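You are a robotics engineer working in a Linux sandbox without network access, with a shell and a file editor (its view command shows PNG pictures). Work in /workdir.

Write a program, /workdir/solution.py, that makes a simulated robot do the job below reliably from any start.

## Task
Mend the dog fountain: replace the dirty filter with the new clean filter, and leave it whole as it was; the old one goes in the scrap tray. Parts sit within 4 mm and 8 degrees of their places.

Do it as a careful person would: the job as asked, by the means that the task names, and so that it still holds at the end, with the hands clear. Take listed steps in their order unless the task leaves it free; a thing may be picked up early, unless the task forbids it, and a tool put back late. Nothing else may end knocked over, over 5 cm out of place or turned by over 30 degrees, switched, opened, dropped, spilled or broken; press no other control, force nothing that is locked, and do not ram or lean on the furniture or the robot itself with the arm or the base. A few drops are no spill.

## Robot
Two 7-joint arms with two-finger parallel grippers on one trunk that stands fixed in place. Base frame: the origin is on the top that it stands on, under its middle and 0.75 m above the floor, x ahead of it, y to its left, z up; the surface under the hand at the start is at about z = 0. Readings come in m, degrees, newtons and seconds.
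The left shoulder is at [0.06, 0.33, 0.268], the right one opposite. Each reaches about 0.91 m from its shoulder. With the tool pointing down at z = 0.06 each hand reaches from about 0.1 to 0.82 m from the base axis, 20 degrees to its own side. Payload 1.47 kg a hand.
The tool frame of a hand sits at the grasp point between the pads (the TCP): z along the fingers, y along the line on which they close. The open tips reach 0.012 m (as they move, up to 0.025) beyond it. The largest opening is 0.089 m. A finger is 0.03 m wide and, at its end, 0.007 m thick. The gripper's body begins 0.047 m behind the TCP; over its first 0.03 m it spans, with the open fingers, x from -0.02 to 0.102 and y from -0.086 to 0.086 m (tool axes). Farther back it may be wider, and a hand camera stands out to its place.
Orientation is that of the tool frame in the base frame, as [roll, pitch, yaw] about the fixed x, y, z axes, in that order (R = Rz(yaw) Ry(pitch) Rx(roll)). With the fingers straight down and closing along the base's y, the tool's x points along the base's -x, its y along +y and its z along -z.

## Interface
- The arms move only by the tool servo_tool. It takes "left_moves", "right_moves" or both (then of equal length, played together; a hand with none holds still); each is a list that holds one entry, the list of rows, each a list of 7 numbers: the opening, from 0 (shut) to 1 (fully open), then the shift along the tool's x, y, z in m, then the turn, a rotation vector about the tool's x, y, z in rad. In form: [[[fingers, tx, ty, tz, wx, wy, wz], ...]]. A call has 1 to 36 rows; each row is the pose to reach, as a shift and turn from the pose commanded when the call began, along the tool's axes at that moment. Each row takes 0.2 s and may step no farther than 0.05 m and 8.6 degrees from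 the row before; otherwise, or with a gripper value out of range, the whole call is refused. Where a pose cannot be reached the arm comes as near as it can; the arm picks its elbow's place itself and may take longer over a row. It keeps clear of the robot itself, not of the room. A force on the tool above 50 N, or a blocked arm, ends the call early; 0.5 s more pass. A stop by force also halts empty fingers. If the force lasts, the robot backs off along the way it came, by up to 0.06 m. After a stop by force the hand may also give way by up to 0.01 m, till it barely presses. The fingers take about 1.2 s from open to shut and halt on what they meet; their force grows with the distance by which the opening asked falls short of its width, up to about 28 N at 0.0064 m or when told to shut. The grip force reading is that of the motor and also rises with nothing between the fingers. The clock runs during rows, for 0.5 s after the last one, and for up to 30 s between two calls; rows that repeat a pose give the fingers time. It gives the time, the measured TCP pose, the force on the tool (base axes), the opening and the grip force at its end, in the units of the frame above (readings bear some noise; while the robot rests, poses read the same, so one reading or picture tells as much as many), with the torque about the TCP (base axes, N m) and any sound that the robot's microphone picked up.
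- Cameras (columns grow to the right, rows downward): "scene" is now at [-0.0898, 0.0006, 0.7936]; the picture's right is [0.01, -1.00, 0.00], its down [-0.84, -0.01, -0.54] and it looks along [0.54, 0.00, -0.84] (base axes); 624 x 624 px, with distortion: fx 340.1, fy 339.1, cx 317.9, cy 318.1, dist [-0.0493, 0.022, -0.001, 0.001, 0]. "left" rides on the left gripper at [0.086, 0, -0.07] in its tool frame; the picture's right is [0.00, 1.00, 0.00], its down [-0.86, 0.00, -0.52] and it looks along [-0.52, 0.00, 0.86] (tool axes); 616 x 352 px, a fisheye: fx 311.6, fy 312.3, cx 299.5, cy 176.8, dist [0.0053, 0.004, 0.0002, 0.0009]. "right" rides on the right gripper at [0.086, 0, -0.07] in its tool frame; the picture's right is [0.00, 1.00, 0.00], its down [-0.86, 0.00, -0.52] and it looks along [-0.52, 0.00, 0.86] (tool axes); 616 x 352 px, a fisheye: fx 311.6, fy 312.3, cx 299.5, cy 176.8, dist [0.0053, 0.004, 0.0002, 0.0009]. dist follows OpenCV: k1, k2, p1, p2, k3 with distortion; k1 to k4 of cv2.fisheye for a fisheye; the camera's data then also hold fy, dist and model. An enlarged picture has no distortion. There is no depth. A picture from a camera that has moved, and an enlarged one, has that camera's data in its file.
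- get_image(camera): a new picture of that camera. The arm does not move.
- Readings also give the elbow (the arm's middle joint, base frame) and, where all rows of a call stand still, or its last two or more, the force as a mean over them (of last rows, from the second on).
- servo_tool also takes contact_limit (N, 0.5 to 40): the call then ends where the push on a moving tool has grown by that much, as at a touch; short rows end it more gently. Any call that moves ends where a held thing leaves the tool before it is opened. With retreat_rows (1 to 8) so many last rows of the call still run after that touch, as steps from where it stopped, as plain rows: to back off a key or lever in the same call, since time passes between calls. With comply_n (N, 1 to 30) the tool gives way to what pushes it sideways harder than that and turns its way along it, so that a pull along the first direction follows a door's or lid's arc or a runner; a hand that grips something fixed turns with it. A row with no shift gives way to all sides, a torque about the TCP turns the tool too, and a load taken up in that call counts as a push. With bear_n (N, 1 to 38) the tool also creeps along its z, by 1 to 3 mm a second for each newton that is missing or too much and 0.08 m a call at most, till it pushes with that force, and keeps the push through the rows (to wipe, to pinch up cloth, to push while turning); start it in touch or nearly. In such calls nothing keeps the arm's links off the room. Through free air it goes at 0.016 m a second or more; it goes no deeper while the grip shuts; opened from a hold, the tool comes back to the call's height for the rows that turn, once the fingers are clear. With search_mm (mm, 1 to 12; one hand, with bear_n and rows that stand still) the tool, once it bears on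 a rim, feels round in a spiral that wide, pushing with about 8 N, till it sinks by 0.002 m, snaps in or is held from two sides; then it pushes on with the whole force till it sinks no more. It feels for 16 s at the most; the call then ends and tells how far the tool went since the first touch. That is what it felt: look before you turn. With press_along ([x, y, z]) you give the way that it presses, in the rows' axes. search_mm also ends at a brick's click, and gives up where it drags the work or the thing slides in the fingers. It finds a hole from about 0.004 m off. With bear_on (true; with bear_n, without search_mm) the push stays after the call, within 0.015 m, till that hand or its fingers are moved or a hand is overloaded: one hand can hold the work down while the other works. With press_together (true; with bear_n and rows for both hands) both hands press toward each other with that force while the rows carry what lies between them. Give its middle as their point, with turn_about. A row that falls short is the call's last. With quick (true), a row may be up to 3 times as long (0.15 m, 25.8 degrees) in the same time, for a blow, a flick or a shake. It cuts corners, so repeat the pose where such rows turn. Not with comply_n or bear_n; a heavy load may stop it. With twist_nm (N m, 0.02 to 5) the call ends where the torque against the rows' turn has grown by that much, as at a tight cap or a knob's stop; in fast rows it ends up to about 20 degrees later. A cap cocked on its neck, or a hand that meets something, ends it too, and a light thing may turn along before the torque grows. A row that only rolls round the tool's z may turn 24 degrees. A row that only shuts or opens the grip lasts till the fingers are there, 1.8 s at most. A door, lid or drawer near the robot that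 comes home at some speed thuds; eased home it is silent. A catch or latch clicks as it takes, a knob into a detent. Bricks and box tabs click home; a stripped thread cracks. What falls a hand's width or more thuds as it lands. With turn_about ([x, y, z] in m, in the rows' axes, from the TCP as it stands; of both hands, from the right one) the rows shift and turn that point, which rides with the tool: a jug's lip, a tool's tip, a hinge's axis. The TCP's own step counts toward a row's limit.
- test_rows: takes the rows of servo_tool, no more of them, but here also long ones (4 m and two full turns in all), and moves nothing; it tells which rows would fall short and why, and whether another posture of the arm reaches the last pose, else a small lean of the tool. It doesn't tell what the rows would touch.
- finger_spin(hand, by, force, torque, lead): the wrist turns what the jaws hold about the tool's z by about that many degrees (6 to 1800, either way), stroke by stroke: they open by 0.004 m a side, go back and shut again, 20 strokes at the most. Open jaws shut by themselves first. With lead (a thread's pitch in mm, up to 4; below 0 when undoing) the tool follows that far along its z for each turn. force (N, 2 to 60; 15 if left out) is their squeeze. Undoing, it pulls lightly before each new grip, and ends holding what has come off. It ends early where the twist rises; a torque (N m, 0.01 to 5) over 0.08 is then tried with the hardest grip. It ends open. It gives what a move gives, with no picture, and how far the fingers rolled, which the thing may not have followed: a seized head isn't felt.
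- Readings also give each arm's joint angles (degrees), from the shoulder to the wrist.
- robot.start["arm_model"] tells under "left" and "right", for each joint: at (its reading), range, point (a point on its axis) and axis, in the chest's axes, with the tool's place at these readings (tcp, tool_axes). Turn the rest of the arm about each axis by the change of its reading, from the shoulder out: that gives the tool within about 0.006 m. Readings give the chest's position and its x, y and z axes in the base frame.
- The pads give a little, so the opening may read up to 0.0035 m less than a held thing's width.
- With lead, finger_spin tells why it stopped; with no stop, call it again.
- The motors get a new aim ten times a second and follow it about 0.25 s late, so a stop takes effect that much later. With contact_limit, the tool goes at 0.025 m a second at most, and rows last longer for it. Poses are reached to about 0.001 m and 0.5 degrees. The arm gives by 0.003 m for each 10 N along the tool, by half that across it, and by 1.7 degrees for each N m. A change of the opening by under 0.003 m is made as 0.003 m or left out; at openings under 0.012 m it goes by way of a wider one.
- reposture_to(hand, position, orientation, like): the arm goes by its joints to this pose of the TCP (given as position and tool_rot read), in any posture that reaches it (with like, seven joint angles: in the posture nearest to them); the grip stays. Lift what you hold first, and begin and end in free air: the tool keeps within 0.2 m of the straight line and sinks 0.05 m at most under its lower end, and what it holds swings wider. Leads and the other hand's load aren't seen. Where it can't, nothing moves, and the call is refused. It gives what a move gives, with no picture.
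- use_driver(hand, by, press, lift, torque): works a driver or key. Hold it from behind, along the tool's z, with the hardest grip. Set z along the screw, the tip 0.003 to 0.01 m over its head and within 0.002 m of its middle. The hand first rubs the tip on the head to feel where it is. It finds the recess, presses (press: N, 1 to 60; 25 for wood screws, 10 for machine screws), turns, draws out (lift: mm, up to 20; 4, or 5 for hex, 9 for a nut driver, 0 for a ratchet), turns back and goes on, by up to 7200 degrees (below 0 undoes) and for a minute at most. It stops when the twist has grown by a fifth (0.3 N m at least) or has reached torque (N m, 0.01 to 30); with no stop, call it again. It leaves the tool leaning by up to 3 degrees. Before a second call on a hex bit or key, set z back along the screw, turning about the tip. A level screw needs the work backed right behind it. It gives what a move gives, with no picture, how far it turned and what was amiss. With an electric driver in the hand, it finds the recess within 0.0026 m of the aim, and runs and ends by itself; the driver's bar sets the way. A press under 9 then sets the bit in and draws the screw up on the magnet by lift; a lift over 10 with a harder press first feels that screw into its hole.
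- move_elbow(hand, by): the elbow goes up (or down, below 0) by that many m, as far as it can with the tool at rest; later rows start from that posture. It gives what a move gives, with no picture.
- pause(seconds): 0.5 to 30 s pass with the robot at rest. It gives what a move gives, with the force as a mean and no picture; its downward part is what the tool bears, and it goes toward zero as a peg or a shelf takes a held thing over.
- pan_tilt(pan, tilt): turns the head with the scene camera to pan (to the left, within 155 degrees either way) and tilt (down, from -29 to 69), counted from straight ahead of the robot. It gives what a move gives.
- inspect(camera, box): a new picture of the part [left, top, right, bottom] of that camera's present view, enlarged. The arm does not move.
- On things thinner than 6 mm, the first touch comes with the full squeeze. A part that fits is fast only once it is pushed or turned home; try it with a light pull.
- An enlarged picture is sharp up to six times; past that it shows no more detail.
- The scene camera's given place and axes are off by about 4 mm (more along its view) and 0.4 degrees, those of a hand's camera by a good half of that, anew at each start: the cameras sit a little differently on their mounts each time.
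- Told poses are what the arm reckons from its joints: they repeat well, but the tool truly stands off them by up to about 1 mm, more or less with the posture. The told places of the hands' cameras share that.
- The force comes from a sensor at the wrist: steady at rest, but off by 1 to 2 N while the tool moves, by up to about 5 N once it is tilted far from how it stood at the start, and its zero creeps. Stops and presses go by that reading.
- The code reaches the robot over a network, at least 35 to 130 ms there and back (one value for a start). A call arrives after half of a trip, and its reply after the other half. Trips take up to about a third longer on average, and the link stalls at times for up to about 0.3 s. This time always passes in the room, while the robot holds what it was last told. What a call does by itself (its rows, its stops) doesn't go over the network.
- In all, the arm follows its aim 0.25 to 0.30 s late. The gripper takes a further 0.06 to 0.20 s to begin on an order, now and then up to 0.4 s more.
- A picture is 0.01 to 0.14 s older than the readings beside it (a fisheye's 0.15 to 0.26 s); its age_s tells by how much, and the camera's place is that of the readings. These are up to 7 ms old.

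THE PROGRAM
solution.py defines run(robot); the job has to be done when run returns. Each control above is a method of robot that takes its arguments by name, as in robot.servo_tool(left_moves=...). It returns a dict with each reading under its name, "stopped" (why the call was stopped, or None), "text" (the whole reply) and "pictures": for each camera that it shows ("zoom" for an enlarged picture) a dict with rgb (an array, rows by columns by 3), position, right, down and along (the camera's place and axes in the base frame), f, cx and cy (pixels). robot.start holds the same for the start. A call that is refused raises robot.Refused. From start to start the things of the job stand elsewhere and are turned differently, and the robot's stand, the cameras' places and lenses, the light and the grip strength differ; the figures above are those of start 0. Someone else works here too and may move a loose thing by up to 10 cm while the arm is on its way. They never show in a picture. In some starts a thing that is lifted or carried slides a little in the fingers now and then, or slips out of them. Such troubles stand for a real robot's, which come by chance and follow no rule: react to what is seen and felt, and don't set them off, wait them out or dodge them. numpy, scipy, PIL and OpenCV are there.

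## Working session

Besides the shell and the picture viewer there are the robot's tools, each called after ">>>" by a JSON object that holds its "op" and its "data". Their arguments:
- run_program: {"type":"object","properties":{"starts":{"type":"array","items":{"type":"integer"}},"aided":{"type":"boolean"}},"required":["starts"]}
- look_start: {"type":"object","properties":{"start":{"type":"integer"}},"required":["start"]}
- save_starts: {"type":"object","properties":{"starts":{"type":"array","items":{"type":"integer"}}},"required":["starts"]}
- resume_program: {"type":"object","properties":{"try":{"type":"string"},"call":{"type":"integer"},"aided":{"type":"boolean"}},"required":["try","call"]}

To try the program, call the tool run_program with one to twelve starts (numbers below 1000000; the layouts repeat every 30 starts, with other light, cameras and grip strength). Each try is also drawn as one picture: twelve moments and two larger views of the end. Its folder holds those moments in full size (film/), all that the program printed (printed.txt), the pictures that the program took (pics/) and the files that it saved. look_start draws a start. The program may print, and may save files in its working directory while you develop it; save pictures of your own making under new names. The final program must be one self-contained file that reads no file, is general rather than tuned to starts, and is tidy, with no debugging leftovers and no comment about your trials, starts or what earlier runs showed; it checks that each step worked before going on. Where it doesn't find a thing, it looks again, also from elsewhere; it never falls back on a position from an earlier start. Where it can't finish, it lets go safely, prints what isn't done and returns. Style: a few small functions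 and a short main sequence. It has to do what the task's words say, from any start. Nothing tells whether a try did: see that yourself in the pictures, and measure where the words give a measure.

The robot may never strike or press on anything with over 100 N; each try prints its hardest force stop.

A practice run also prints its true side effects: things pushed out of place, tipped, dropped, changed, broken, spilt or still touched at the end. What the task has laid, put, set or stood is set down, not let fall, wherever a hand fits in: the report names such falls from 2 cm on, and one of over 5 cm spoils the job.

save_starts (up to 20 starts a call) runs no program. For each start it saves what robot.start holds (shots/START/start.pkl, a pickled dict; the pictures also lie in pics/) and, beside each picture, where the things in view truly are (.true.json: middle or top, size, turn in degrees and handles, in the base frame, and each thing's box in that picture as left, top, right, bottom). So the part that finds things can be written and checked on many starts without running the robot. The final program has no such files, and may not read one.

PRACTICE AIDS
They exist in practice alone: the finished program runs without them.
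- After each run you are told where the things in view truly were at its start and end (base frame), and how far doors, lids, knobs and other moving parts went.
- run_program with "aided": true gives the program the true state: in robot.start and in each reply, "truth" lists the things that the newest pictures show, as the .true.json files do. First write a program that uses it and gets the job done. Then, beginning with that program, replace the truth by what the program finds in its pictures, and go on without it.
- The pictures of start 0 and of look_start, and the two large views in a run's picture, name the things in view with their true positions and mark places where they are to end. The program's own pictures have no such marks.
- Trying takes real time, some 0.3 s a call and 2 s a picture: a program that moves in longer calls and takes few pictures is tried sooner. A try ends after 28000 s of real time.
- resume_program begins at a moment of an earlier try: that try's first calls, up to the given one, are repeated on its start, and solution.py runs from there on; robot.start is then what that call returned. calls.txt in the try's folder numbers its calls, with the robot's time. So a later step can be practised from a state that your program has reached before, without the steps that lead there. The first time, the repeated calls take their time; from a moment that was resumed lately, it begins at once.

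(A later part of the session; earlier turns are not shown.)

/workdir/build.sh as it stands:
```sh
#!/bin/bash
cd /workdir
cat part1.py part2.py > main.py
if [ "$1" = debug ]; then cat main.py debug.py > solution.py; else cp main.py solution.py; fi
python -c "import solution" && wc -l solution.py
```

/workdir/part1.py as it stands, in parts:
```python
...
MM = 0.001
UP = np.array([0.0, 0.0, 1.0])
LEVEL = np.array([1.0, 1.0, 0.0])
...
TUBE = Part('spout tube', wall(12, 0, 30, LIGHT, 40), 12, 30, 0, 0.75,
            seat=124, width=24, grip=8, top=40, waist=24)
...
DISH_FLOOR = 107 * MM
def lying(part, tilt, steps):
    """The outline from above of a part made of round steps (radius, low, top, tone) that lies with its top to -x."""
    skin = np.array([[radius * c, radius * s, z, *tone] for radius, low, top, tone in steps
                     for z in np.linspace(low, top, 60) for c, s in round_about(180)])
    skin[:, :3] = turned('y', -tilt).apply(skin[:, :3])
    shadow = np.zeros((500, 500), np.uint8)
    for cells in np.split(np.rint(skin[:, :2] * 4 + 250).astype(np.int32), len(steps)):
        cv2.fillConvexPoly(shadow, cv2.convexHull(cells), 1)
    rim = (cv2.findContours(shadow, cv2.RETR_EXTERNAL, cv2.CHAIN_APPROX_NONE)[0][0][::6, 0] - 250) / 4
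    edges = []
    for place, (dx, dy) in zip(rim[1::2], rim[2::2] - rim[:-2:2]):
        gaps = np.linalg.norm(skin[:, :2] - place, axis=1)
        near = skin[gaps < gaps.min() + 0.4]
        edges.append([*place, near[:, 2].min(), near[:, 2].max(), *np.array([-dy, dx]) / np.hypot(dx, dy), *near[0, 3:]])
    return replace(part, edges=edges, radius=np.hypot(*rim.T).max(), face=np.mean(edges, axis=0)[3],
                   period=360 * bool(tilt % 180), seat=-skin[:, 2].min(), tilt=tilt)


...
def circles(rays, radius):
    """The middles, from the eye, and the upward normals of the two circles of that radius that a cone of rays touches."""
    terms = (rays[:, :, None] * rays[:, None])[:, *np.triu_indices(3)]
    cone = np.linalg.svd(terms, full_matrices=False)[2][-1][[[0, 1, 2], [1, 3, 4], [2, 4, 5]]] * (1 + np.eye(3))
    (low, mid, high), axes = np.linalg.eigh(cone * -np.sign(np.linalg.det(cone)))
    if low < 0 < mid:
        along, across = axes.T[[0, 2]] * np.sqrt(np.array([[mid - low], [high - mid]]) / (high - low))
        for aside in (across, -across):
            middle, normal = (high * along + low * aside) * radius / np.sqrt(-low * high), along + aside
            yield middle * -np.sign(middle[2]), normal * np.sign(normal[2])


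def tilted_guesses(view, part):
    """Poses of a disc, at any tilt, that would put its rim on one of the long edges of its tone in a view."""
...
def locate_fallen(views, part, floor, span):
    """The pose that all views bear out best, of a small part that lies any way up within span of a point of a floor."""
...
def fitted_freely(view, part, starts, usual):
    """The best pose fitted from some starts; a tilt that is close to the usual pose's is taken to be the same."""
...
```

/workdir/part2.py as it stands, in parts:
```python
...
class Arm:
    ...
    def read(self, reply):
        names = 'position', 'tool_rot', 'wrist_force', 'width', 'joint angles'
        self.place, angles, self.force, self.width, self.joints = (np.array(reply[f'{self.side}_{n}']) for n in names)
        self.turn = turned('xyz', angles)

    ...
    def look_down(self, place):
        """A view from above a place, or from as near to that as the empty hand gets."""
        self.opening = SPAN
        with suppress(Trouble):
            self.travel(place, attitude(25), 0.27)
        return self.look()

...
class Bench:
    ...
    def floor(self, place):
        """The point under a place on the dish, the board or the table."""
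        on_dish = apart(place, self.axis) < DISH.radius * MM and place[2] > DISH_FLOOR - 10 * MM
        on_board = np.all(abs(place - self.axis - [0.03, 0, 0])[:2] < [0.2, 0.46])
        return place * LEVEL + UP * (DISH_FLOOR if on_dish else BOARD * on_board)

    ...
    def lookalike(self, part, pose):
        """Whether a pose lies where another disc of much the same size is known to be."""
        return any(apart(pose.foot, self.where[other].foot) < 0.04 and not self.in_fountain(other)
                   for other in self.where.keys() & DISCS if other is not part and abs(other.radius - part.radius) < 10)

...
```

```bash
cd /workdir && cat -n part2.py | sed -n 1,330p
```

```text
     1	
     2	
     3	# ------------------------------------------------------------------------------------------------- moving
     4	
     5	def attitude(lean=0.0, yaw=0.0):
     6	    """Fingers down and closing along y, the hand's camera on the robot's side and raised by lean; then turned by yaw."""
     7	    return turned('yz', [180 + lean, yaw])
     8	
     9	
    10	def hand_points(place, turn, opening):
    11	    """Points all through a hand: its fingers, body, camera and plug as boxes (x from, x to, y, z from, z to; mm)."""
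    12	    boxes = [(-16, 16, opening / 2 + 10, -25, 25), (-25, 32, 70, -150, -25), (32, 112, 16, -110, -55),
    13	             (-57, -25, 22, -130, -80)]
    14	    points = np.hstack([np.mgrid[x0:x1:7j, -y:y:11j, z0:z1:7j].reshape(3, -1) for x0, x1, y, z0, z1 in boxes])
    15	    return place + turn.apply(points.T * MM)
    16	
    17	
    18	# A way to pick up a fallen part: how much is in the way, the tilt that it will be left with, the tool's place and
    19	# rotation, the part's width, and the lean at which it is set down.
    20	Pinch = namedtuple('Pinch', 'clashes tilt place turn width lean')
    21	
    22	
    23	class Arm:
    24	    """One arm, with its camera and the part that it holds."""
    25	
    26	    def __init__(self, robot, side):
    27	        self.robot, self.side, self.outward = robot, side, 1 if side == 'left' else -1
    28	        self.opening, self.zero = SPAN, np.zeros(3)
    29	        self.camera = Pose(np.zeros(3), Rot.identity())  # how the camera is off, in the tool frame
    30	        self.part = self.hold = None                     # the held part, and its pose in the tool frame
    31	        self.read(robot.start)
    32	        self.first_joints = self.joints
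    33	
    34	    def read(self, reply):
    35	        names = 'position', 'tool_rot', 'wrist_force', 'width', 'joint angles'
    36	        self.place, angles, self.force, self.width, self.joints = (np.array(reply[f'{self.side}_{n}']) for n in names)
    37	        self.turn = turned('xyz', angles)
    38	
    39	    def holding(self):
    40	        return self.part and abs(self.width / MM - self.part.width) < 5
    41	
    42	    def look(self):
    43	        picture = self.robot.get_image(camera=self.side)['pictures'][self.side]
    44	        return View(picture, self.turn.apply(self.camera.foot), self.turn * self.camera.turn * self.turn.inv())
    45	
    46	    def call(self, control, **arguments):
    47	        """Work a control that moves the arm, and check that the held part is still there."""
    48	        try:
    49	            reply = control(**arguments)
    50	        except self.robot.Refused as refusal:
    51	            raise Trouble(f'the {self.side} arm refused a move: {refusal}')
    52	        self.read(reply)
    53	        if self.part and ('left the tool' in reply['text'] or not self.holding()):
    54	            raise Trouble(f'the {self.part.name} is not in the fingers')
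    55	
    56	    def play(self, shift, spin=np.zeros(3), gently=False):
    57	        """Shift and spin the tool, in base axes; a gentle move ends at a touch."""
    58	        whole = self.turn.inv().apply([shift, spin]).ravel()
    59	        steps = max(np.linalg.norm(shift) / (0.004 if gently else 0.025), np.degrees(np.linalg.norm(spin)) / 7)
    60	        count = min(int(steps) + 1, 35)
    61	        rows = [[self.opening / SPAN, *(whole * row / count).tolist()] for row in range(1, count + 1)]
    62	        options = {'contact_limit': 5} if gently else {}
    63	        self.call(self.robot.servo_tool, **{self.side + '_moves': [rows + rows[-1:] * (count > 1)]}, **options)
    64	
    65	    def go(self, place, turn=None, gently=False):
    66	        """Move through what should be free air, and make up for any miss."""
    67	        turn = self.turn if turn is None else turn
    68	        for careful in (gently, True):
    69	            shift, spin = place - self.place, (turn * self.turn.inv()).as_rotvec()
    70	            if np.linalg.norm(shift) > 0.5 * MM or np.linalg.norm(spin) > np.radians(0.4):
    71	                self.play(shift, spin, careful)
    72	        if np.linalg.norm(place - self.place) > 4 * MM:
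    73	            raise Trouble(f'the {self.side} hand cannot get to {np.round(place, 2)}')
    74	
    75	    def rise(self, height):
    76	        if self.place[2] < height - 5 * MM:
    77	            self.play(UP * (height - self.place[2]))
    78	        if self.place[2] < TRAVEL - 5 * MM:
    79	            raise Trouble(f'the {self.side} hand cannot rise')
    80	
    81	    def travel(self, place, turn, height=TRAVEL):
    82	        """Rise clear of everything and cross over to above a place; an empty arm that has wound itself up unwinds."""
    83	        above = place * LEVEL + UP * height
    84	        self.rise(TRAVEL)
    85	        self.play(above - self.place, (turn * self.turn.inv()).as_rotvec())
    86	        if not self.part and abs(self.joints[:5:2]).max() > 135:
    87	            self.reposture(place, turn)
    88	        self.go(above, turn, gently=True)
    89	
    90	    def look_down(self, place):
    91	        """A view from above a place, or from as near to that as the empty hand gets."""
    92	        self.opening = SPAN
    93	        with suppress(Trouble):
    94	            self.travel(place, attitude(25), 0.27)
    95	        return self.look()
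    96	
    97	    def reposture(self, place, turn):
    98	        """Like travel, for wide turns: by the joints, into the first posture but for the wrist's roll."""
    99	        roll = (self.outward * yaw_of(turn) - 140) % 360 - 195
   100	        self.rise(0.28)
   101	        self.play(np.zeros(3), (attitude(0, yaw_of(self.turn) + 180) * self.turn.inv()).as_rotvec())
   102	        self.call(self.robot.reposture_to, hand=self.side, position=(place * LEVEL + UP * 0.28).tolist(),
   103	                  orientation=turn.as_euler('xyz', degrees=True).tolist(),
   104	                  like=np.r_[self.first_joints[:6], roll].tolist())
   105	
   106	    def fingers(self, opening):
   107	        self.opening = opening
   108	        self.play(np.zeros(3))
   109	
   110	    def tare(self):
   111	        self.zero = self.force
   112	
   113	    def slide(self, height, force):
   114	        """Move the tool up or down to a height by feel, giving way to side loads; False if it meets the force."""
   115	        start, way = self.place, np.sign(height - self.place[2])
   116	        for step in range(int(abs(height - self.place[2]) / MM + force) + 10):
   117	            left, load = way * (height - self.place[2]), self.force - self.zero
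   118	            if left <= 0 or -way * load[2] >= force:
   119	                break
   120	            if step % 6 == 3 and left > 12 * MM and np.linalg.norm(load) < 3:
   121	                self.play(way * UP * (left - 8 * MM), gently=True)
   122	            else:
   123	                self.play((load * GIVE + 0.4 * (start - self.place)) * LEVEL + way * UP * MM)
   124	        return left <= 0
   125	
   126	    def holds(self, part, pose):
   127	        back = self.turn.inv()
   128	        self.part, self.hold = part, Pose(back.apply(pose.foot - self.place), back * pose.turn)
   129	
   130	    def held(self):
   131	        """The pose of the held part."""
   132	        return Pose(self.place + self.turn.apply(self.hold.foot), self.turn * self.hold.turn)
   133	
   134	    def check_hold(self):
   135	        """See how the part now sits in the fingers, which hide too much of the tube for that; gives the view."""
   136	        view = self.look()
   137	        if self.part is not TUBE:
   138	            pose = in_fingers(view, self.part, self.held())
   139	            if pose.match > self.part.seen:
   140	                self.holds(self.part, pose)
   141	        return view
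   142	
   143	    def aim(self, foot, turn):
   144	        """The tool's place and rotation that give the held part this pose."""
   145	        tool_turn = turn * self.hold.turn.inv()
   146	        return foot - tool_turn.apply(self.hold.foot), tool_turn
   147	
   148	    def slide_foot(self, height, force):
   149	        return self.slide(self.place[2] + height - self.held().foot[2], force)
   150	
   151	    def let_go(self):
   152	        """Give way until the hand bears next to nothing, open the fingers and rise clear."""
   153	        self.part = None
   154	        for _ in range(8):
   155	            if np.linalg.norm(self.force - self.zero) > 2.5:
   156	                self.play((self.force - self.zero) * GIVE)
   157	        self.fingers(min(self.width + 20 * MM, SPAN))
   158	        self.go(self.place + UP * 50 * MM)
   159	
   160	
   161	# ------------------------------------------------------------------------------------------------ the job
   162	
   163	class Bench:
   164	    """The two arms, and what is known of the things on the board."""
   165	
   166	    def __init__(self, robot):
   167	        self.robot, self.left, self.right = robot, Arm(robot, 'left'), Arm(robot, 'right')
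   168	        self.axis = np.array([0.36, 0.0, 0.0])  # of the fountain; until that is found, straight ahead
   169	        self.where = {}                         # the last known pose of each thing
   170	        self.home = {}                          # the yaw that each part had in the fountain
   171	
   172	    def other(self, arm):
   173	        return self.right if arm is self.left else self.left
   174	
   175	    def rest(self, arm):
   176	        """Take a hand out of the way, to its own side of the fountain."""
   177	        arm.opening = SPAN
   178	        arm.travel(self.axis + [0.04, 0.3 * arm.outward, 0.0], attitude(25), 0.27)
   179	
   180	    # Finding things.
   181	
   182	    def survey(self):
   183	        """Find the fountain, the clean filter and the tray, and calibrate the hand cameras."""
   184	        views = [View(picture) for picture in self.robot.start['pictures'].values()]
   185	        for part, height, aside in ((HEAD, HEAD.seat * MM, 0.0), (CLEAN, BOARD, 0.3), (TRAY, BOARD, -0.3)):
   186	            guess = Pose(self.axis + [0.0, aside, height], Rot.identity(), 0.45)
   187	            self.where[part] = best([guess] + [locate(view, part, guess.foot, 0.25, 'xyZ') for view in views])
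   188	        self.rest(self.right)
   189	        self.axis = self.find(self.left, HEAD).foot * LEVEL
   190	        for arm, part in ((self.left, CLEAN), (self.right, TRAY)):
   191	            self.calibrate(arm)
   192	            self.find(arm, part)
   193	            self.rest(arm)
   194	        for part in (TUBE, DISH, STRAINER, DIRTY):
   195	            self.where[part] = Pose(self.axis + UP * part.seat * MM, Rot.identity())
   196	
   197	    def calibrate(self, arm):
   198	        """Correct a hand's camera so that the dish is level, at its height, and in one place from two sides."""
   199	        rows, wanted = [], []
   200	        for yaw in (75 * arm.outward, 0):
   201	            arm.travel(self.axis, attitude(25, yaw), 0.25)
   202	            view = arm.look()
   203	            dish = best(locate(view, DISH, self.axis + UP * (DISH.seat + off) * MM, 0.12) for off in range(-10, 11, 5))
   204	            dish = fitted(view, DISH, dish, 'xyzXYZ')
   205	            if dish.match < DISH.seen:
   206	                raise Trouble('the drinking dish is not to be seen')
   207	            tilt = Rot.from_rotvec(np.cross(dish.turn.apply(UP), UP))
   208	            rows.append(np.c_[arm.turn.as_matrix(), -np.eye(3)[:, :2]])
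   209	            wanted.append(UP * DISH.seat * MM - view.eye - tilt.apply(dish.foot - view.eye))
   210	        found = np.linalg.lstsq(np.vstack(rows), np.hstack(wanted), rcond=None)[0]
   211	        arm.camera = Pose(found[:3], arm.turn.inv() * tilt * arm.turn)
   212	        self.axis = np.r_[found[3:], 0.0]
   213	
   214	    def floor(self, place):
   215	        """The point under a place on the dish, the board or the table."""
   216	        on_dish = apart(place, self.axis) < DISH.radius * MM and place[2] > DISH_FLOOR - 10 * MM
   217	        on_board = np.all(abs(place - self.axis - [0.03, 0, 0])[:2] < [0.2, 0.46])
   218	        return place * LEVEL + UP * (DISH_FLOOR if on_dish else BOARD * on_board)
   219	
   220	    def in_fountain(self, part):
   221	        return apart(self.where[part].foot, self.axis) < 5 * MM
   222	
   223	    def sight_fountain(self, view, bases=(DISH, BOWL)):
   224	        """Note where a view shows the fountain to be, with the parts that are in it."""
   225	        for base in bases:
   226	            pose = locate(view, base, self.axis + UP * base.seat * MM, 0.12)
   227	            if pose.match > base.seen and abs(pose.foot[2] - base.seat * MM) < 3 * MM:
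   228	                for part in filter(self.in_fountain, self.where):
   229	                    last = self.where[part]
   230	                    self.where[part] = last._replace(foot=pose.foot * LEVEL + last.foot * UP)
   231	                self.axis = pose.foot * LEVEL
   232	                return
   233	
   234	    def lookalike(self, part, pose):
   235	        """Whether a pose lies where another disc of much the same size is known to be."""
   236	        return any(apart(pose.foot, self.where[other].foot) < 0.04 and not self.in_fountain(other)
   237	                   for other in self.where.keys() & DISCS if other is not part and abs(other.radius - part.radius) < 10)
   238	
   239	    def sight(self, view, part, span, places=()):
   240	        """Look for a part near its last known pose, or near some places at any tilt; notes and gives what is seen."""
   241	        last = self.where[part]._replace(match=0)
   242	        if part is TUBE and self.in_fountain(TUBE) and last.foot[2] > DISH_FLOOR:  # the dish under it shows better
   243	            self.sight_fountain(view, [DISH])
   244	            return self.where[TUBE]
   245	        level = Pose(last.foot, turned('z', yaw_of(last.turn)))
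   246	        poses = [locate(view, part, place, span) for place in places or [last.foot]]
   247	        pose = best([last] + [pose for pose in poses if not self.lookalike(part, pose)])
   248	        searching = bool(places) and part in DISCS  # among so many poses, one may match fairly well by chance
   249	        if part is not TUBE and pose.match < 0.9:
   250	            starts = [start for start in tilted_guesses(view, part) if not self.lookalike(part, start)] if searching else []
   251	            tilted = fitted_freely(view, part, [pose, last] + starts, level)
   252	            pose = tilted if tilted.match > pose.match + 0.1 else pose
   253	        if pose.match < part.seen + 0.16 * searching:
   254	            return None
   255	        self.where[part] = untwisted(part, pose, level)
   256	        return self.where[part]
   257	
   258	    def find(self, arm, part):
   259	        """Look for a part from above its last known place, and then all over the hand's side, at any height."""
   260	        last = self.where[part].foot
   261	        middles = [last] + [self.axis + [0.04, aside * arm.outward, 0.0] for aside in (0.18, 0.0, 0.36)]
   262	        heights = np.arange(BOARD, part.seat * MM + 0.06, 0.008)
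   263	        looks = [(last, last[2] + np.array([0, -5, 5]) * MM, 0.12)]
   264	        looks += [(middle, heights, 0.2) for middle in middles if part is not TUBE]
   265	        for middle, heights, span in looks:
   266	            if self.sight(arm.look_down(middle), part, span, [middle * LEVEL + UP * height for height in heights]):
   267	                return self.where[part]
   268	        if part in SPOUT:
   269	            return self.find_fallen(arm, part, middles)
   270	        raise Trouble(f'the {part.name} is not to be seen')
   271	
   272	    def find_fallen(self, arm, part, middles):
   273	        """Look for the head or the tube however it lies: on the stem, on the dish, and on the board round some places."""
   274	        areas = [(self.axis + UP * (TUBE.seat + 3) * MM, 0.005)] * (part is TUBE) + [(self.axis + UP * DISH_FLOOR, 0.075)]
   275	        areas += [(self.floor(middle * LEVEL), 0.25) for middle in middles]
   276	        found = Pose(None, None, 0.5)
   277	        while areas and found.match < 0.72:
   278	            floor, span = areas.pop(0)
   279	            pose = locate_fallen([arm.look_down(floor + [0.0, aside, 0.0]) for aside in (-0.05, 0.05)], part, floor, span)
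   280	            if span <= 0.02:
   281	                found = best([found, pose])
   282	            elif pose.match > 0.35:
   283	                areas.insert(0, (self.floor(pose.foot), 0.02))
   284	        if found.foot is None:
   285	            raise Trouble(f'the {part.name} is not to be seen')
   286	        self.where[part] = found
   287	        return found
   288	
   289	    def free_spot(self, arm, part, nearest):
   290	        """The place on the hand's side that has the most room for a part, no nearer to the shoulder than given."""
   291	        far = (210 - max(part.radius, 50)) * MM
   292	        spots = self.axis + np.mgrid[-far:far:0.005, 0.16:0.4:0.005, 0:1].reshape(3, -1).T * [1, arm.outward, 0]
   293	        spots += [0.03, 0.0, BOARD]
   294	        taken = [(pose.foot, thing.radius) for thing, pose in self.where.items() if thing is not part]
   295	        room = np.min([apart(spots, foot) - (radius + part.radius) * MM
   296	                       for foot, radius in taken + [(self.axis, DISH.radius)]], axis=0)
   297	        reach = apart(spots, np.array([0.06, 0.33 * arm.outward, 0.0]))
   298	        unfit = (reach < nearest) | (apart(spots, self.axis) < 0.2)
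   299	        return spots[np.argmax(np.minimum(room, 0.06) - 0.05 * apart(spots, self.axis) - unfit)]
   300	
   301	    # Handling parts.
   302	
   303	    def grip(self, part):
   304	        """The tool's place and rotation for gripping a part, such that in the fountain the fingers close along y."""
   305	        pose = self.where[part]
   306	        turn = pose.turn * turned('z', -self.home.get(part, yaw_of(pose.turn))) * attitude(part.lean)
   307	        aside = 4 * MM if part.lean else 0.0
   308	        return pose.foot + pose.turn.apply(UP) * part.grip * MM + turn.apply([aside, 0, -FINGER]), turn
   309	
   310	    @contextmanager
   311	    def held_down(self, arm):
   312	        """Keep the fountain from rising for a while, with shut fingers just over the side of the dish."""
   313	        beside, above = (self.axis + [0.0, aside * arm.outward, 0.14] for aside in (0.2, 0.088))
   314	        arm.opening = 0.0
   315	        arm.travel(beside, turned('x', -45 * arm.outward) * attitude())
   316	        try:
   317	            for place in (beside, above, above - UP * 10 * MM):
   318	                arm.go(place, gently=True)
   319	            yield
   320	        finally:
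   321	            arm.go(arm.place + UP * 10 * MM)
   322	            arm.go(beside, gently=True)
   323	            self.rest(arm)
   324	
   325	    def grasp(self, arm, part):
   326	        """Grip a part, watching it all the way down."""
   327	        arm.opening = (part.width + 20) * MM
   328	        place, turn = self.grip(part)
   329	        arm.travel(place, turn, max(TRAVEL, place[2] + 70 * MM))
   330	        for height, leeway in ((70, 15), (30, 5), (0, 4)):
```

```bash
cd /workdir && cat -n part2.py | sed -n 330,700p
```

```text
   330	        for height, leeway in ((70, 15), (30, 5), (0, 4)):
   331	            before, (place, turn) = self.where[part], self.grip(part)
   332	            arm.go(place + before.turn.apply(UP) * height * MM, turn, gently=True)
   333	            pose = self.sight(arm.look(), part, 0.03)
   334	            if not pose or np.linalg.norm(pose.foot - before.foot) > leeway * MM:
   335	                raise Trouble(f'the {part.name} has moved')
   336	        arm.go(*self.grip(part), gently=True)
   337	        self.home.setdefault(part, yaw_of(pose.turn))
   338	        arm.tare()
   339	        arm.fingers(0.0)
   340	        arm.holds(part, pose)
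   341	
   342	    def lift(self, arm):
   343	        """Draw the held part off the stem, or up from the board."""
   344	        part = arm.part
   345	        clear = STEM_TOP + 8 * MM + TUBE_LENGTH * (part is HEAD)
   346	        if not arm.slide_foot(min(clear, arm.held().foot[2] + 0.11), 14):
   347	            raise Trouble(f'the {part.name} does not come off')
   348	
   349	    def take(self, arm, part):
   350	        """Find a part and lift it; for a fit so tight that it might lift the fountain, the other hand helps."""
   351	        arm.travel(self.axis, attitude(25))
   352	        self.sight_fountain(arm.look())
   353	        self.find(arm, part)
   354	        self.retrieve(arm, part)
   355	        self.grasp(arm, part)
   356	        if part in DISCS:
   357	            arm.play(UP * 4 * MM)  # off its seat at once, so that the grip does not jam it there
   358	        elif not arm.slide(arm.place[2] + 12 * MM, 16):
   359	            arm.let_go()
   360	            with self.held_down(self.other(arm)):
   361	                self.grasp(arm, part)
   362	                arm.slide(arm.place[2] + 12 * MM, 36)
   363	        self.lift(arm)
   364	
   365	    def set_down(self, arm, spot):
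   366	        """Set the held part down on a level place; the head may have the tube under it."""
   367	        part, turn = arm.part, turned('z', yaw_of(arm.held().turn))
   368	        levels = [spot[2] + TUBE_LENGTH] * (part is HEAD) + [spot[2]]
   369	        arm.travel(*arm.aim(spot, turn))
   370	        arm.check_hold()
   371	        arm.go(*arm.aim(spot * LEVEL + UP * (levels[0] + 40 * MM), turn), gently=True)
   372	        arm.check_hold()
   373	        arm.go(*arm.aim(spot * LEVEL + UP * (levels[0] + 12 * MM), turn), gently=True)
   374	        arm.tare()
   375	        level = next((level for level in levels if not arm.slide_foot(level - 6 * MM, 4)), None)
   376	        if level is None or arm.held().foot[2] > level + 8 * MM:
   377	            raise Trouble(f'the {part.name} finds no level place')
   378	        self.where[part] = Pose(spot * LEVEL + UP * level, turn)
   379	        arm.let_go()
   380	        if tilt_of((self.sight(arm.look(), part, 0.05) or self.find(arm, part)).turn) > 5:
   381	            raise Trouble(f'the {part.name} does not lie level')
   382	
   383	    def park(self, arm):
   384	        """Set the held part aside on the board."""
   385	        self.set_down(arm, self.free_spot(arm, arm.part, 0.21 if arm.part.lean else 0.275))
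   386	
   387	    def scrap(self, arm):
   388	        """Lay the held filter in the middle of the tray."""
   389	        beside = self.where[TRAY].foot - [0.0, 0.16 * arm.outward, 0.0]
   390	        arm.travel(beside, arm.turn, 0.27)
   391	        tray = self.sight(arm.look(), TRAY, 0.12) or self.where[TRAY]
   392	        self.set_down(arm, tray.foot * LEVEL + UP * (BOARD + TRAY_FLOOR))
   393	        if apart(self.where[DIRTY].foot, self.find(arm, TRAY).foot) > 25 * MM:
   394	            raise Trouble('the dirty filter does not lie in the tray')
   395	
   396	    def thread(self, arm):
   397	        """Thread the held part on the stem, feeling round if it does not enter; a loose part ends just over its seat."""
   398	        part, turn = arm.part, turned('z', self.home[arm.part])
   399	        mouth = STEM_TOP + TUBE_LENGTH * (part is HEAD)
   400	        entry, end, push = (12, part.seat - 4, 24) if part.top else (6, part.seat + 3, 3)
   401	        arm.travel(*arm.aim(self.axis, turn))
   402	        arm.check_hold()
   403	        arm.go(*arm.aim(self.axis + UP * (mouth + 10 * MM), turn), gently=True)
   404	        offsets = [(0, 0)] + [(r * x, r * y) for r, count in ((1.5, 6), (2.8, 12)) for x, y in round_about(count)]
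   405	        for x, y in offsets:
   406	            self.sight_fountain(arm.check_hold(), [DISH] if part.top else [])
   407	            arm.go(*arm.aim(self.axis + [x * MM, y * MM, mouth + 3 * MM], turn), gently=True)
   408	            arm.tare()
   409	            if arm.slide_foot(mouth - 4 * MM, 7) and arm.slide_foot((part.seat + 7.5) * MM, entry):
   410	                arm.slide_foot(end * MM, push)
   411	                self.where[part] = Pose(self.axis + UP * part.seat * MM, turn)
   412	                return
   413	            self.lift(arm)
   414	        raise Trouble(f'the {part.name} does not go on the stem')
   415	
   416	    def press(self, arm, part):
   417	        """Press a push fit home with shut fingertips."""
   418	        home = (part.seat + part.top) * MM + FINGER
   419	        arm.fingers(0.0)
   420	        arm.go(self.axis + UP * (home + 10 * MM), attitude(), gently=True)
   421	        arm.tare()
   422	        arm.slide(home - 5 * MM, 38)
   423	        miss = arm.place[2] - home
   424	        arm.let_go()
   425	        arm.fingers(SPAN)
   426	        if abs(miss) > 3 * MM:
   427	            raise Trouble(f'the {part.name} does not go home')
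   428	
   429	    def fit(self, arm):
   430	        """Put the held part in its place in the fountain."""
   431	        part = arm.part
   432	        self.thread(arm)
   433	        arm.let_go()
   434	        if part.top:
   435	            self.press(arm, part)
   436	        view = arm.look()
   437	        self.sight_fountain(view)
   438	        pose = self.sight(view, part, 0.03) or self.find(arm, part)
   439	        if not self.in_fountain(part) or abs(pose.foot[2] / MM - part.seat) > 2.5 or tilt_of(pose.turn) > 4:
   440	            raise Trouble(f'the {part.name} does not sit in its place')
   441	
   442	    # Mishaps.
   443	
   444	    def clashes(self, part, place, turn, width):
   445	        """How many points of a hand that is open for a part would be in other things, or low beyond the board."""
   446	        points = hand_points(place, turn, width + 16)
   447	        things = [(pose.foot, thing.radius + 4, max(pose.foot[2] + thing.face * MM, 0.036))
   448	                  for thing, pose in self.where.items() if thing is not part]
   449	        things += [(self.axis, 18, STEM_TOP), (self.axis, BOWL.radius, BOWL.face * MM)]
   450	        inside = [(apart(points, foot) < radius * MM) & (points[:, 2] < top) for foot, radius, top in things]
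   451	        return np.sum(inside + [(points[:, 0] > self.axis[0] + 0.25) & (points[:, 2] < 0.1)])
   452	
   453	    def pinches(self, part):
   454	        """The ways to pick up a part as it lies; those with room come first, and of them those that right it best."""
   455	        pose = self.where[part]
   456	        top, tilt = pose.turn.apply(UP), tilt_of(pose.turn)
   457	        heading, step = (np.degrees(np.arctan2(-top[1], -top[0])), 180) if 20 < tilt < 160 else (90, 30)
   458	        ways = [(heading + yaw, part.width) for yaw in range(0, 360, step)]
   459	        ways += [(heading + yaw, TUBE.top) for yaw in (90, 270) if part is TUBE and tilt > 20]
   460	        pinches = []
   461	        for lean, (yaw, width) in product((0, -10, 25, -35, 45), ways):
   462	            turn = attitude(lean, yaw)
   463	            place = pose.foot + top * part.waist * MM - turn.apply([-lean / 5 * MM, 0, FINGER - 9 * MM])
   464	            place[2] += max(self.floor(pose.foot)[2] + 2 * MM - hand_points(place, turn, width)[:, 2].min(), 0)
   465	            left, _, end = min((tilt_of(attitude(end) * turn.inv() * pose.turn) // 4, abs(end - lean), end)
   466	                               for end in range(-35, 66))
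   467	            if part in SPOUT or tilt_of(pose.turn.inv() * turn) > 148:
   468	                pinches.append(Pinch(self.clashes(part, place, turn, width), left, place, turn, width, end))
   469	        return sorted(pinches, key=lambda pinch: pinch[:2])
   470	
   471	    def shift(self, arm, part, pinch):
   472	        """Pinch a part, swing it toward upright, and lower it by feel where there is room."""
   473	        before = pinch.place - pinch.turn.apply(UP) * 50 * MM
   474	        spot = self.free_spot(arm, part, 0.38) + UP * 30 * MM
   475	        turns = [attitude(pinch.lean, yaw * arm.outward) for yaw in (90, 135, 180, 0)]
   476	        arm.reposture(before, pinch.turn)
   477	        arm.fingers((pinch.width + 16) * MM)
   478	        arm.go(before + UP * 60 * MM)
   479	        arm.go(before, gently=True)
   480	        arm.go(pinch.place, gently=True)
   481	        arm.fingers(0.0)
   482	        try:
   483	            arm.go(before, gently=True)
   484	            arm.reposture(spot, min(turns, key=lambda turn: self.clashes(part, spot, turn, pinch.width)))
   485	            arm.go(spot + UP * 100 * MM)
   486	            arm.go(spot + UP * 40 * MM, gently=True)
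   487	        finally:
   488	            self.where[part] = Pose(self.floor(arm.place), Rot.identity())
   489	            arm.tare()
   490	            while arm.place[2] > BOARD and arm.slide(arm.place[2] - 10 * MM, 4):
   491	                pass
   492	
   493	    def retrieve(self, arm, part):
   494	        """If a part has toppled, or the usual grip has no room at the head or the tube, stand it upright in the open."""
   495	        cramped = part in SPOUT and not self.in_fountain(part) and (
   496	            self.where[part].foot[2] > 0.1 or self.clashes(part, *self.grip(part), part.width) > 0)
   497	        failures = 0
   498	        for _ in range(9):
   499	            if not cramped and tilt_of(self.where[part].turn) < 30:
   500	                return
   501	            pinches = self.pinches(part)
   502	            if failures >= len(pinches):
   503	                break
   504	            try:
   505	                self.shift(arm, part, pinches[failures])
   506	                cramped, failures = False, 0
   507	            except Trouble:
   508	                failures += 1
   509	            arm.let_go()
   510	            arm.reposture(self.axis + [0.04, 0.2 * arm.outward, 0.0], attitude(25))
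   511	            self.find(arm, part)
   512	        raise Trouble(f'the {part.name} cannot be stood up')
   513	
   514	    def free_hand(self, arm):
   515	        """After a mishap, lay aside what the hand holds, or at least lower it until it is borne, and let go."""
   516	        if arm.part:
   517	            foot, turn, _ = arm.held()
   518	            threaded = apart(foot, self.axis) < 5 * MM and foot[2] < STEM_TOP
   519	            self.where[arm.part] = Pose(self.axis + UP * arm.part.seat * MM if threaded else self.floor(foot), turn)
   520	        with suppress(Trouble):
   521	            if arm.holding():
   522	                self.where[replace(arm.part)] = self.where[arm.part]  # from now on, this place counts as taken
   523	                self.lift(arm)
   524	                self.park(arm)
   525	        with suppress(Trouble):
   526	            if arm.holding():
   527	                arm.slide_foot(-4 * MM, 4)
   528	        with suppress(Trouble):
   529	            arm.let_go()
   530	            self.rest(arm)
   531	
   532	    def move(self, arm, part, put):
   533	        """Take a part and put it in its next place, starting over after a mishap."""
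   534	        for _ in range(6):
   535	            try:
   536	                self.rest(self.other(arm))
   537	                self.take(arm, part)
   538	                return put(arm)
   539	            except Trouble as trouble:
   540	                last = trouble
   541	                self.free_hand(arm)
   542	        raise last
   543	
   544	
   545	def run(robot):
   546	    bench = Bench(robot)
   547	    left, right = bench.left, bench.right
   548	    undone = ['taking the fountain apart', 'scrapping the dirty filter', 'fitting the clean filter',
   549	              'putting the fountain together']
   550	    try:
   551	        bench.survey()
   552	        bench.move(left, HEAD, bench.park)
   553	        tube_stayed = bench.where[HEAD].foot[2] < BOARD + TUBE_LENGTH / 2
   554	        stack = [(left, TUBE)] * int(tube_stayed) + [(right, DISH), (right, STRAINER)]
   555	        for arm, part in stack:
   556	            bench.move(arm, part, bench.park)
   557	        del undone[0]
   558	        bench.move(right, DIRTY, bench.scrap)
   559	        del undone[0]
   560	        bench.home[CLEAN] = bench.home[DIRTY]
   561	        bench.where[CLEAN] = Pose(bench.where[CLEAN].foot, turned('z', bench.home[DIRTY]))
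   562	        bench.move(left, CLEAN, bench.fit)
   563	        del undone[0]
   564	        for arm, part in stack[::-1] + [(left, HEAD)]:
   565	            bench.move(arm, part, bench.fit)
   566	    except Trouble as trouble:
   567	        print(f'Stopped because {trouble}. Not done: {", ".join(undone)}.')
   568	    for arm in (left, right):
   569	        with suppress(Trouble):
   570	            bench.rest(arm)
```

```bash
cd /workdir && cp part1.py part1_v4.py && cp part2.py part2_v4.py && python - <<'EOF'
import re
def sub(path, pairs):
    s = open(path).read()
    for a, b in pairs:
        assert s.count(a) == 1, (path, a, s.count(a))
        s = s.replace(a, b)
    open(path, 'w').write(s)

sub('part1.py', [
("""        edges.append([*place, near[:, 2].min(), near[:, 2].max(), *np.array([-dy, dx]) / np.hypot(dx, dy), *near[0, 3:]])
""", """        normal = np.array([-dy, dx]) / np.hypot(dx, dy)
        edges.append([*place, near[:, 2].min(), near[:, 2].max(), *normal, *near[0, 3:]])
"""),
('''"""The middles, from the eye, and the upward normals of the two circles of that radius that a cone of rays touches."""''',
 '''"""The middles, from the eye, and the upward normals of the two circles of that radius on a cone of rays."""'''),
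])
sub('part2.py', [
('''"""Fingers down and closing along y, the hand's camera on the robot's side and raised by lean; then turned by yaw."""''',
 '''"""Fingers down and closing along y, the hand's camera toward the robot and raised by lean; then the yaw."""'''),
("""            starts = [start for start in tilted_guesses(view, part) if not self.lookalike(part, start)] if searching else []
            tilted = fitted_freely(view, part, [pose, last] + starts, level)
""", """            starts = tilted_guesses(view, part) if searching else []
            starts = [pose, last] + [start for start in starts if not self.lookalike(part, start)]
            tilted = fitted_freely(view, part, starts, level)
"""),
('''"""Look for the head or the tube however it lies: on the stem, on the dish, and on the board round some places."""
        areas = [(self.axis + UP * (TUBE.seat + 3) * MM, 0.005)] * (part is TUBE) + [(self.axis + UP * DISH_FLOOR, 0.075)]
        areas += [(self.floor(middle * LEVEL), 0.25) for middle in middles]
''', '''"""Look for the head or the tube however it lies: on the stem, on the dish, and round some places."""
        areas = [(self.axis + UP * (TUBE.seat + 3) * MM, 0.005)] * (part is TUBE)
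        areas += [(self.axis + UP * DISH_FLOOR, 0.075)] + [(self.floor(middle * LEVEL), 0.25) for middle in middles]
'''),
("""            pose = locate_fallen([arm.look_down(floor + [0.0, aside, 0.0]) for aside in (-0.05, 0.05)], part, floor, span)
""", """            views = [arm.look_down(floor + [0.0, aside, 0.0]) for aside in (-0.05, 0.05)]
            pose = locate_fallen(views, part, floor, span)
"""),
('''"""Thread the held part on the stem, feeling round if it does not enter; a loose part ends just over its seat."""''',
 '''"""Thread the held part on the stem, feeling round for the way in; a loose part ends just over its seat."""'''),
('''"""If a part has toppled, or the usual grip has no room at the head or the tube, stand it upright in the open."""''',
 '''"""If a part has toppled, or there is no room to grip the head or the tube, stand it upright in the open."""'''),
])
EOF
awk 'length>120{print FILENAME": "FNR": "length}' part1.py part2.py; ./build.sh; python -m pyflakes solution.py 2>&1 | head
```

```text
897 solution.py
python3.13: No module named pyflakes
```

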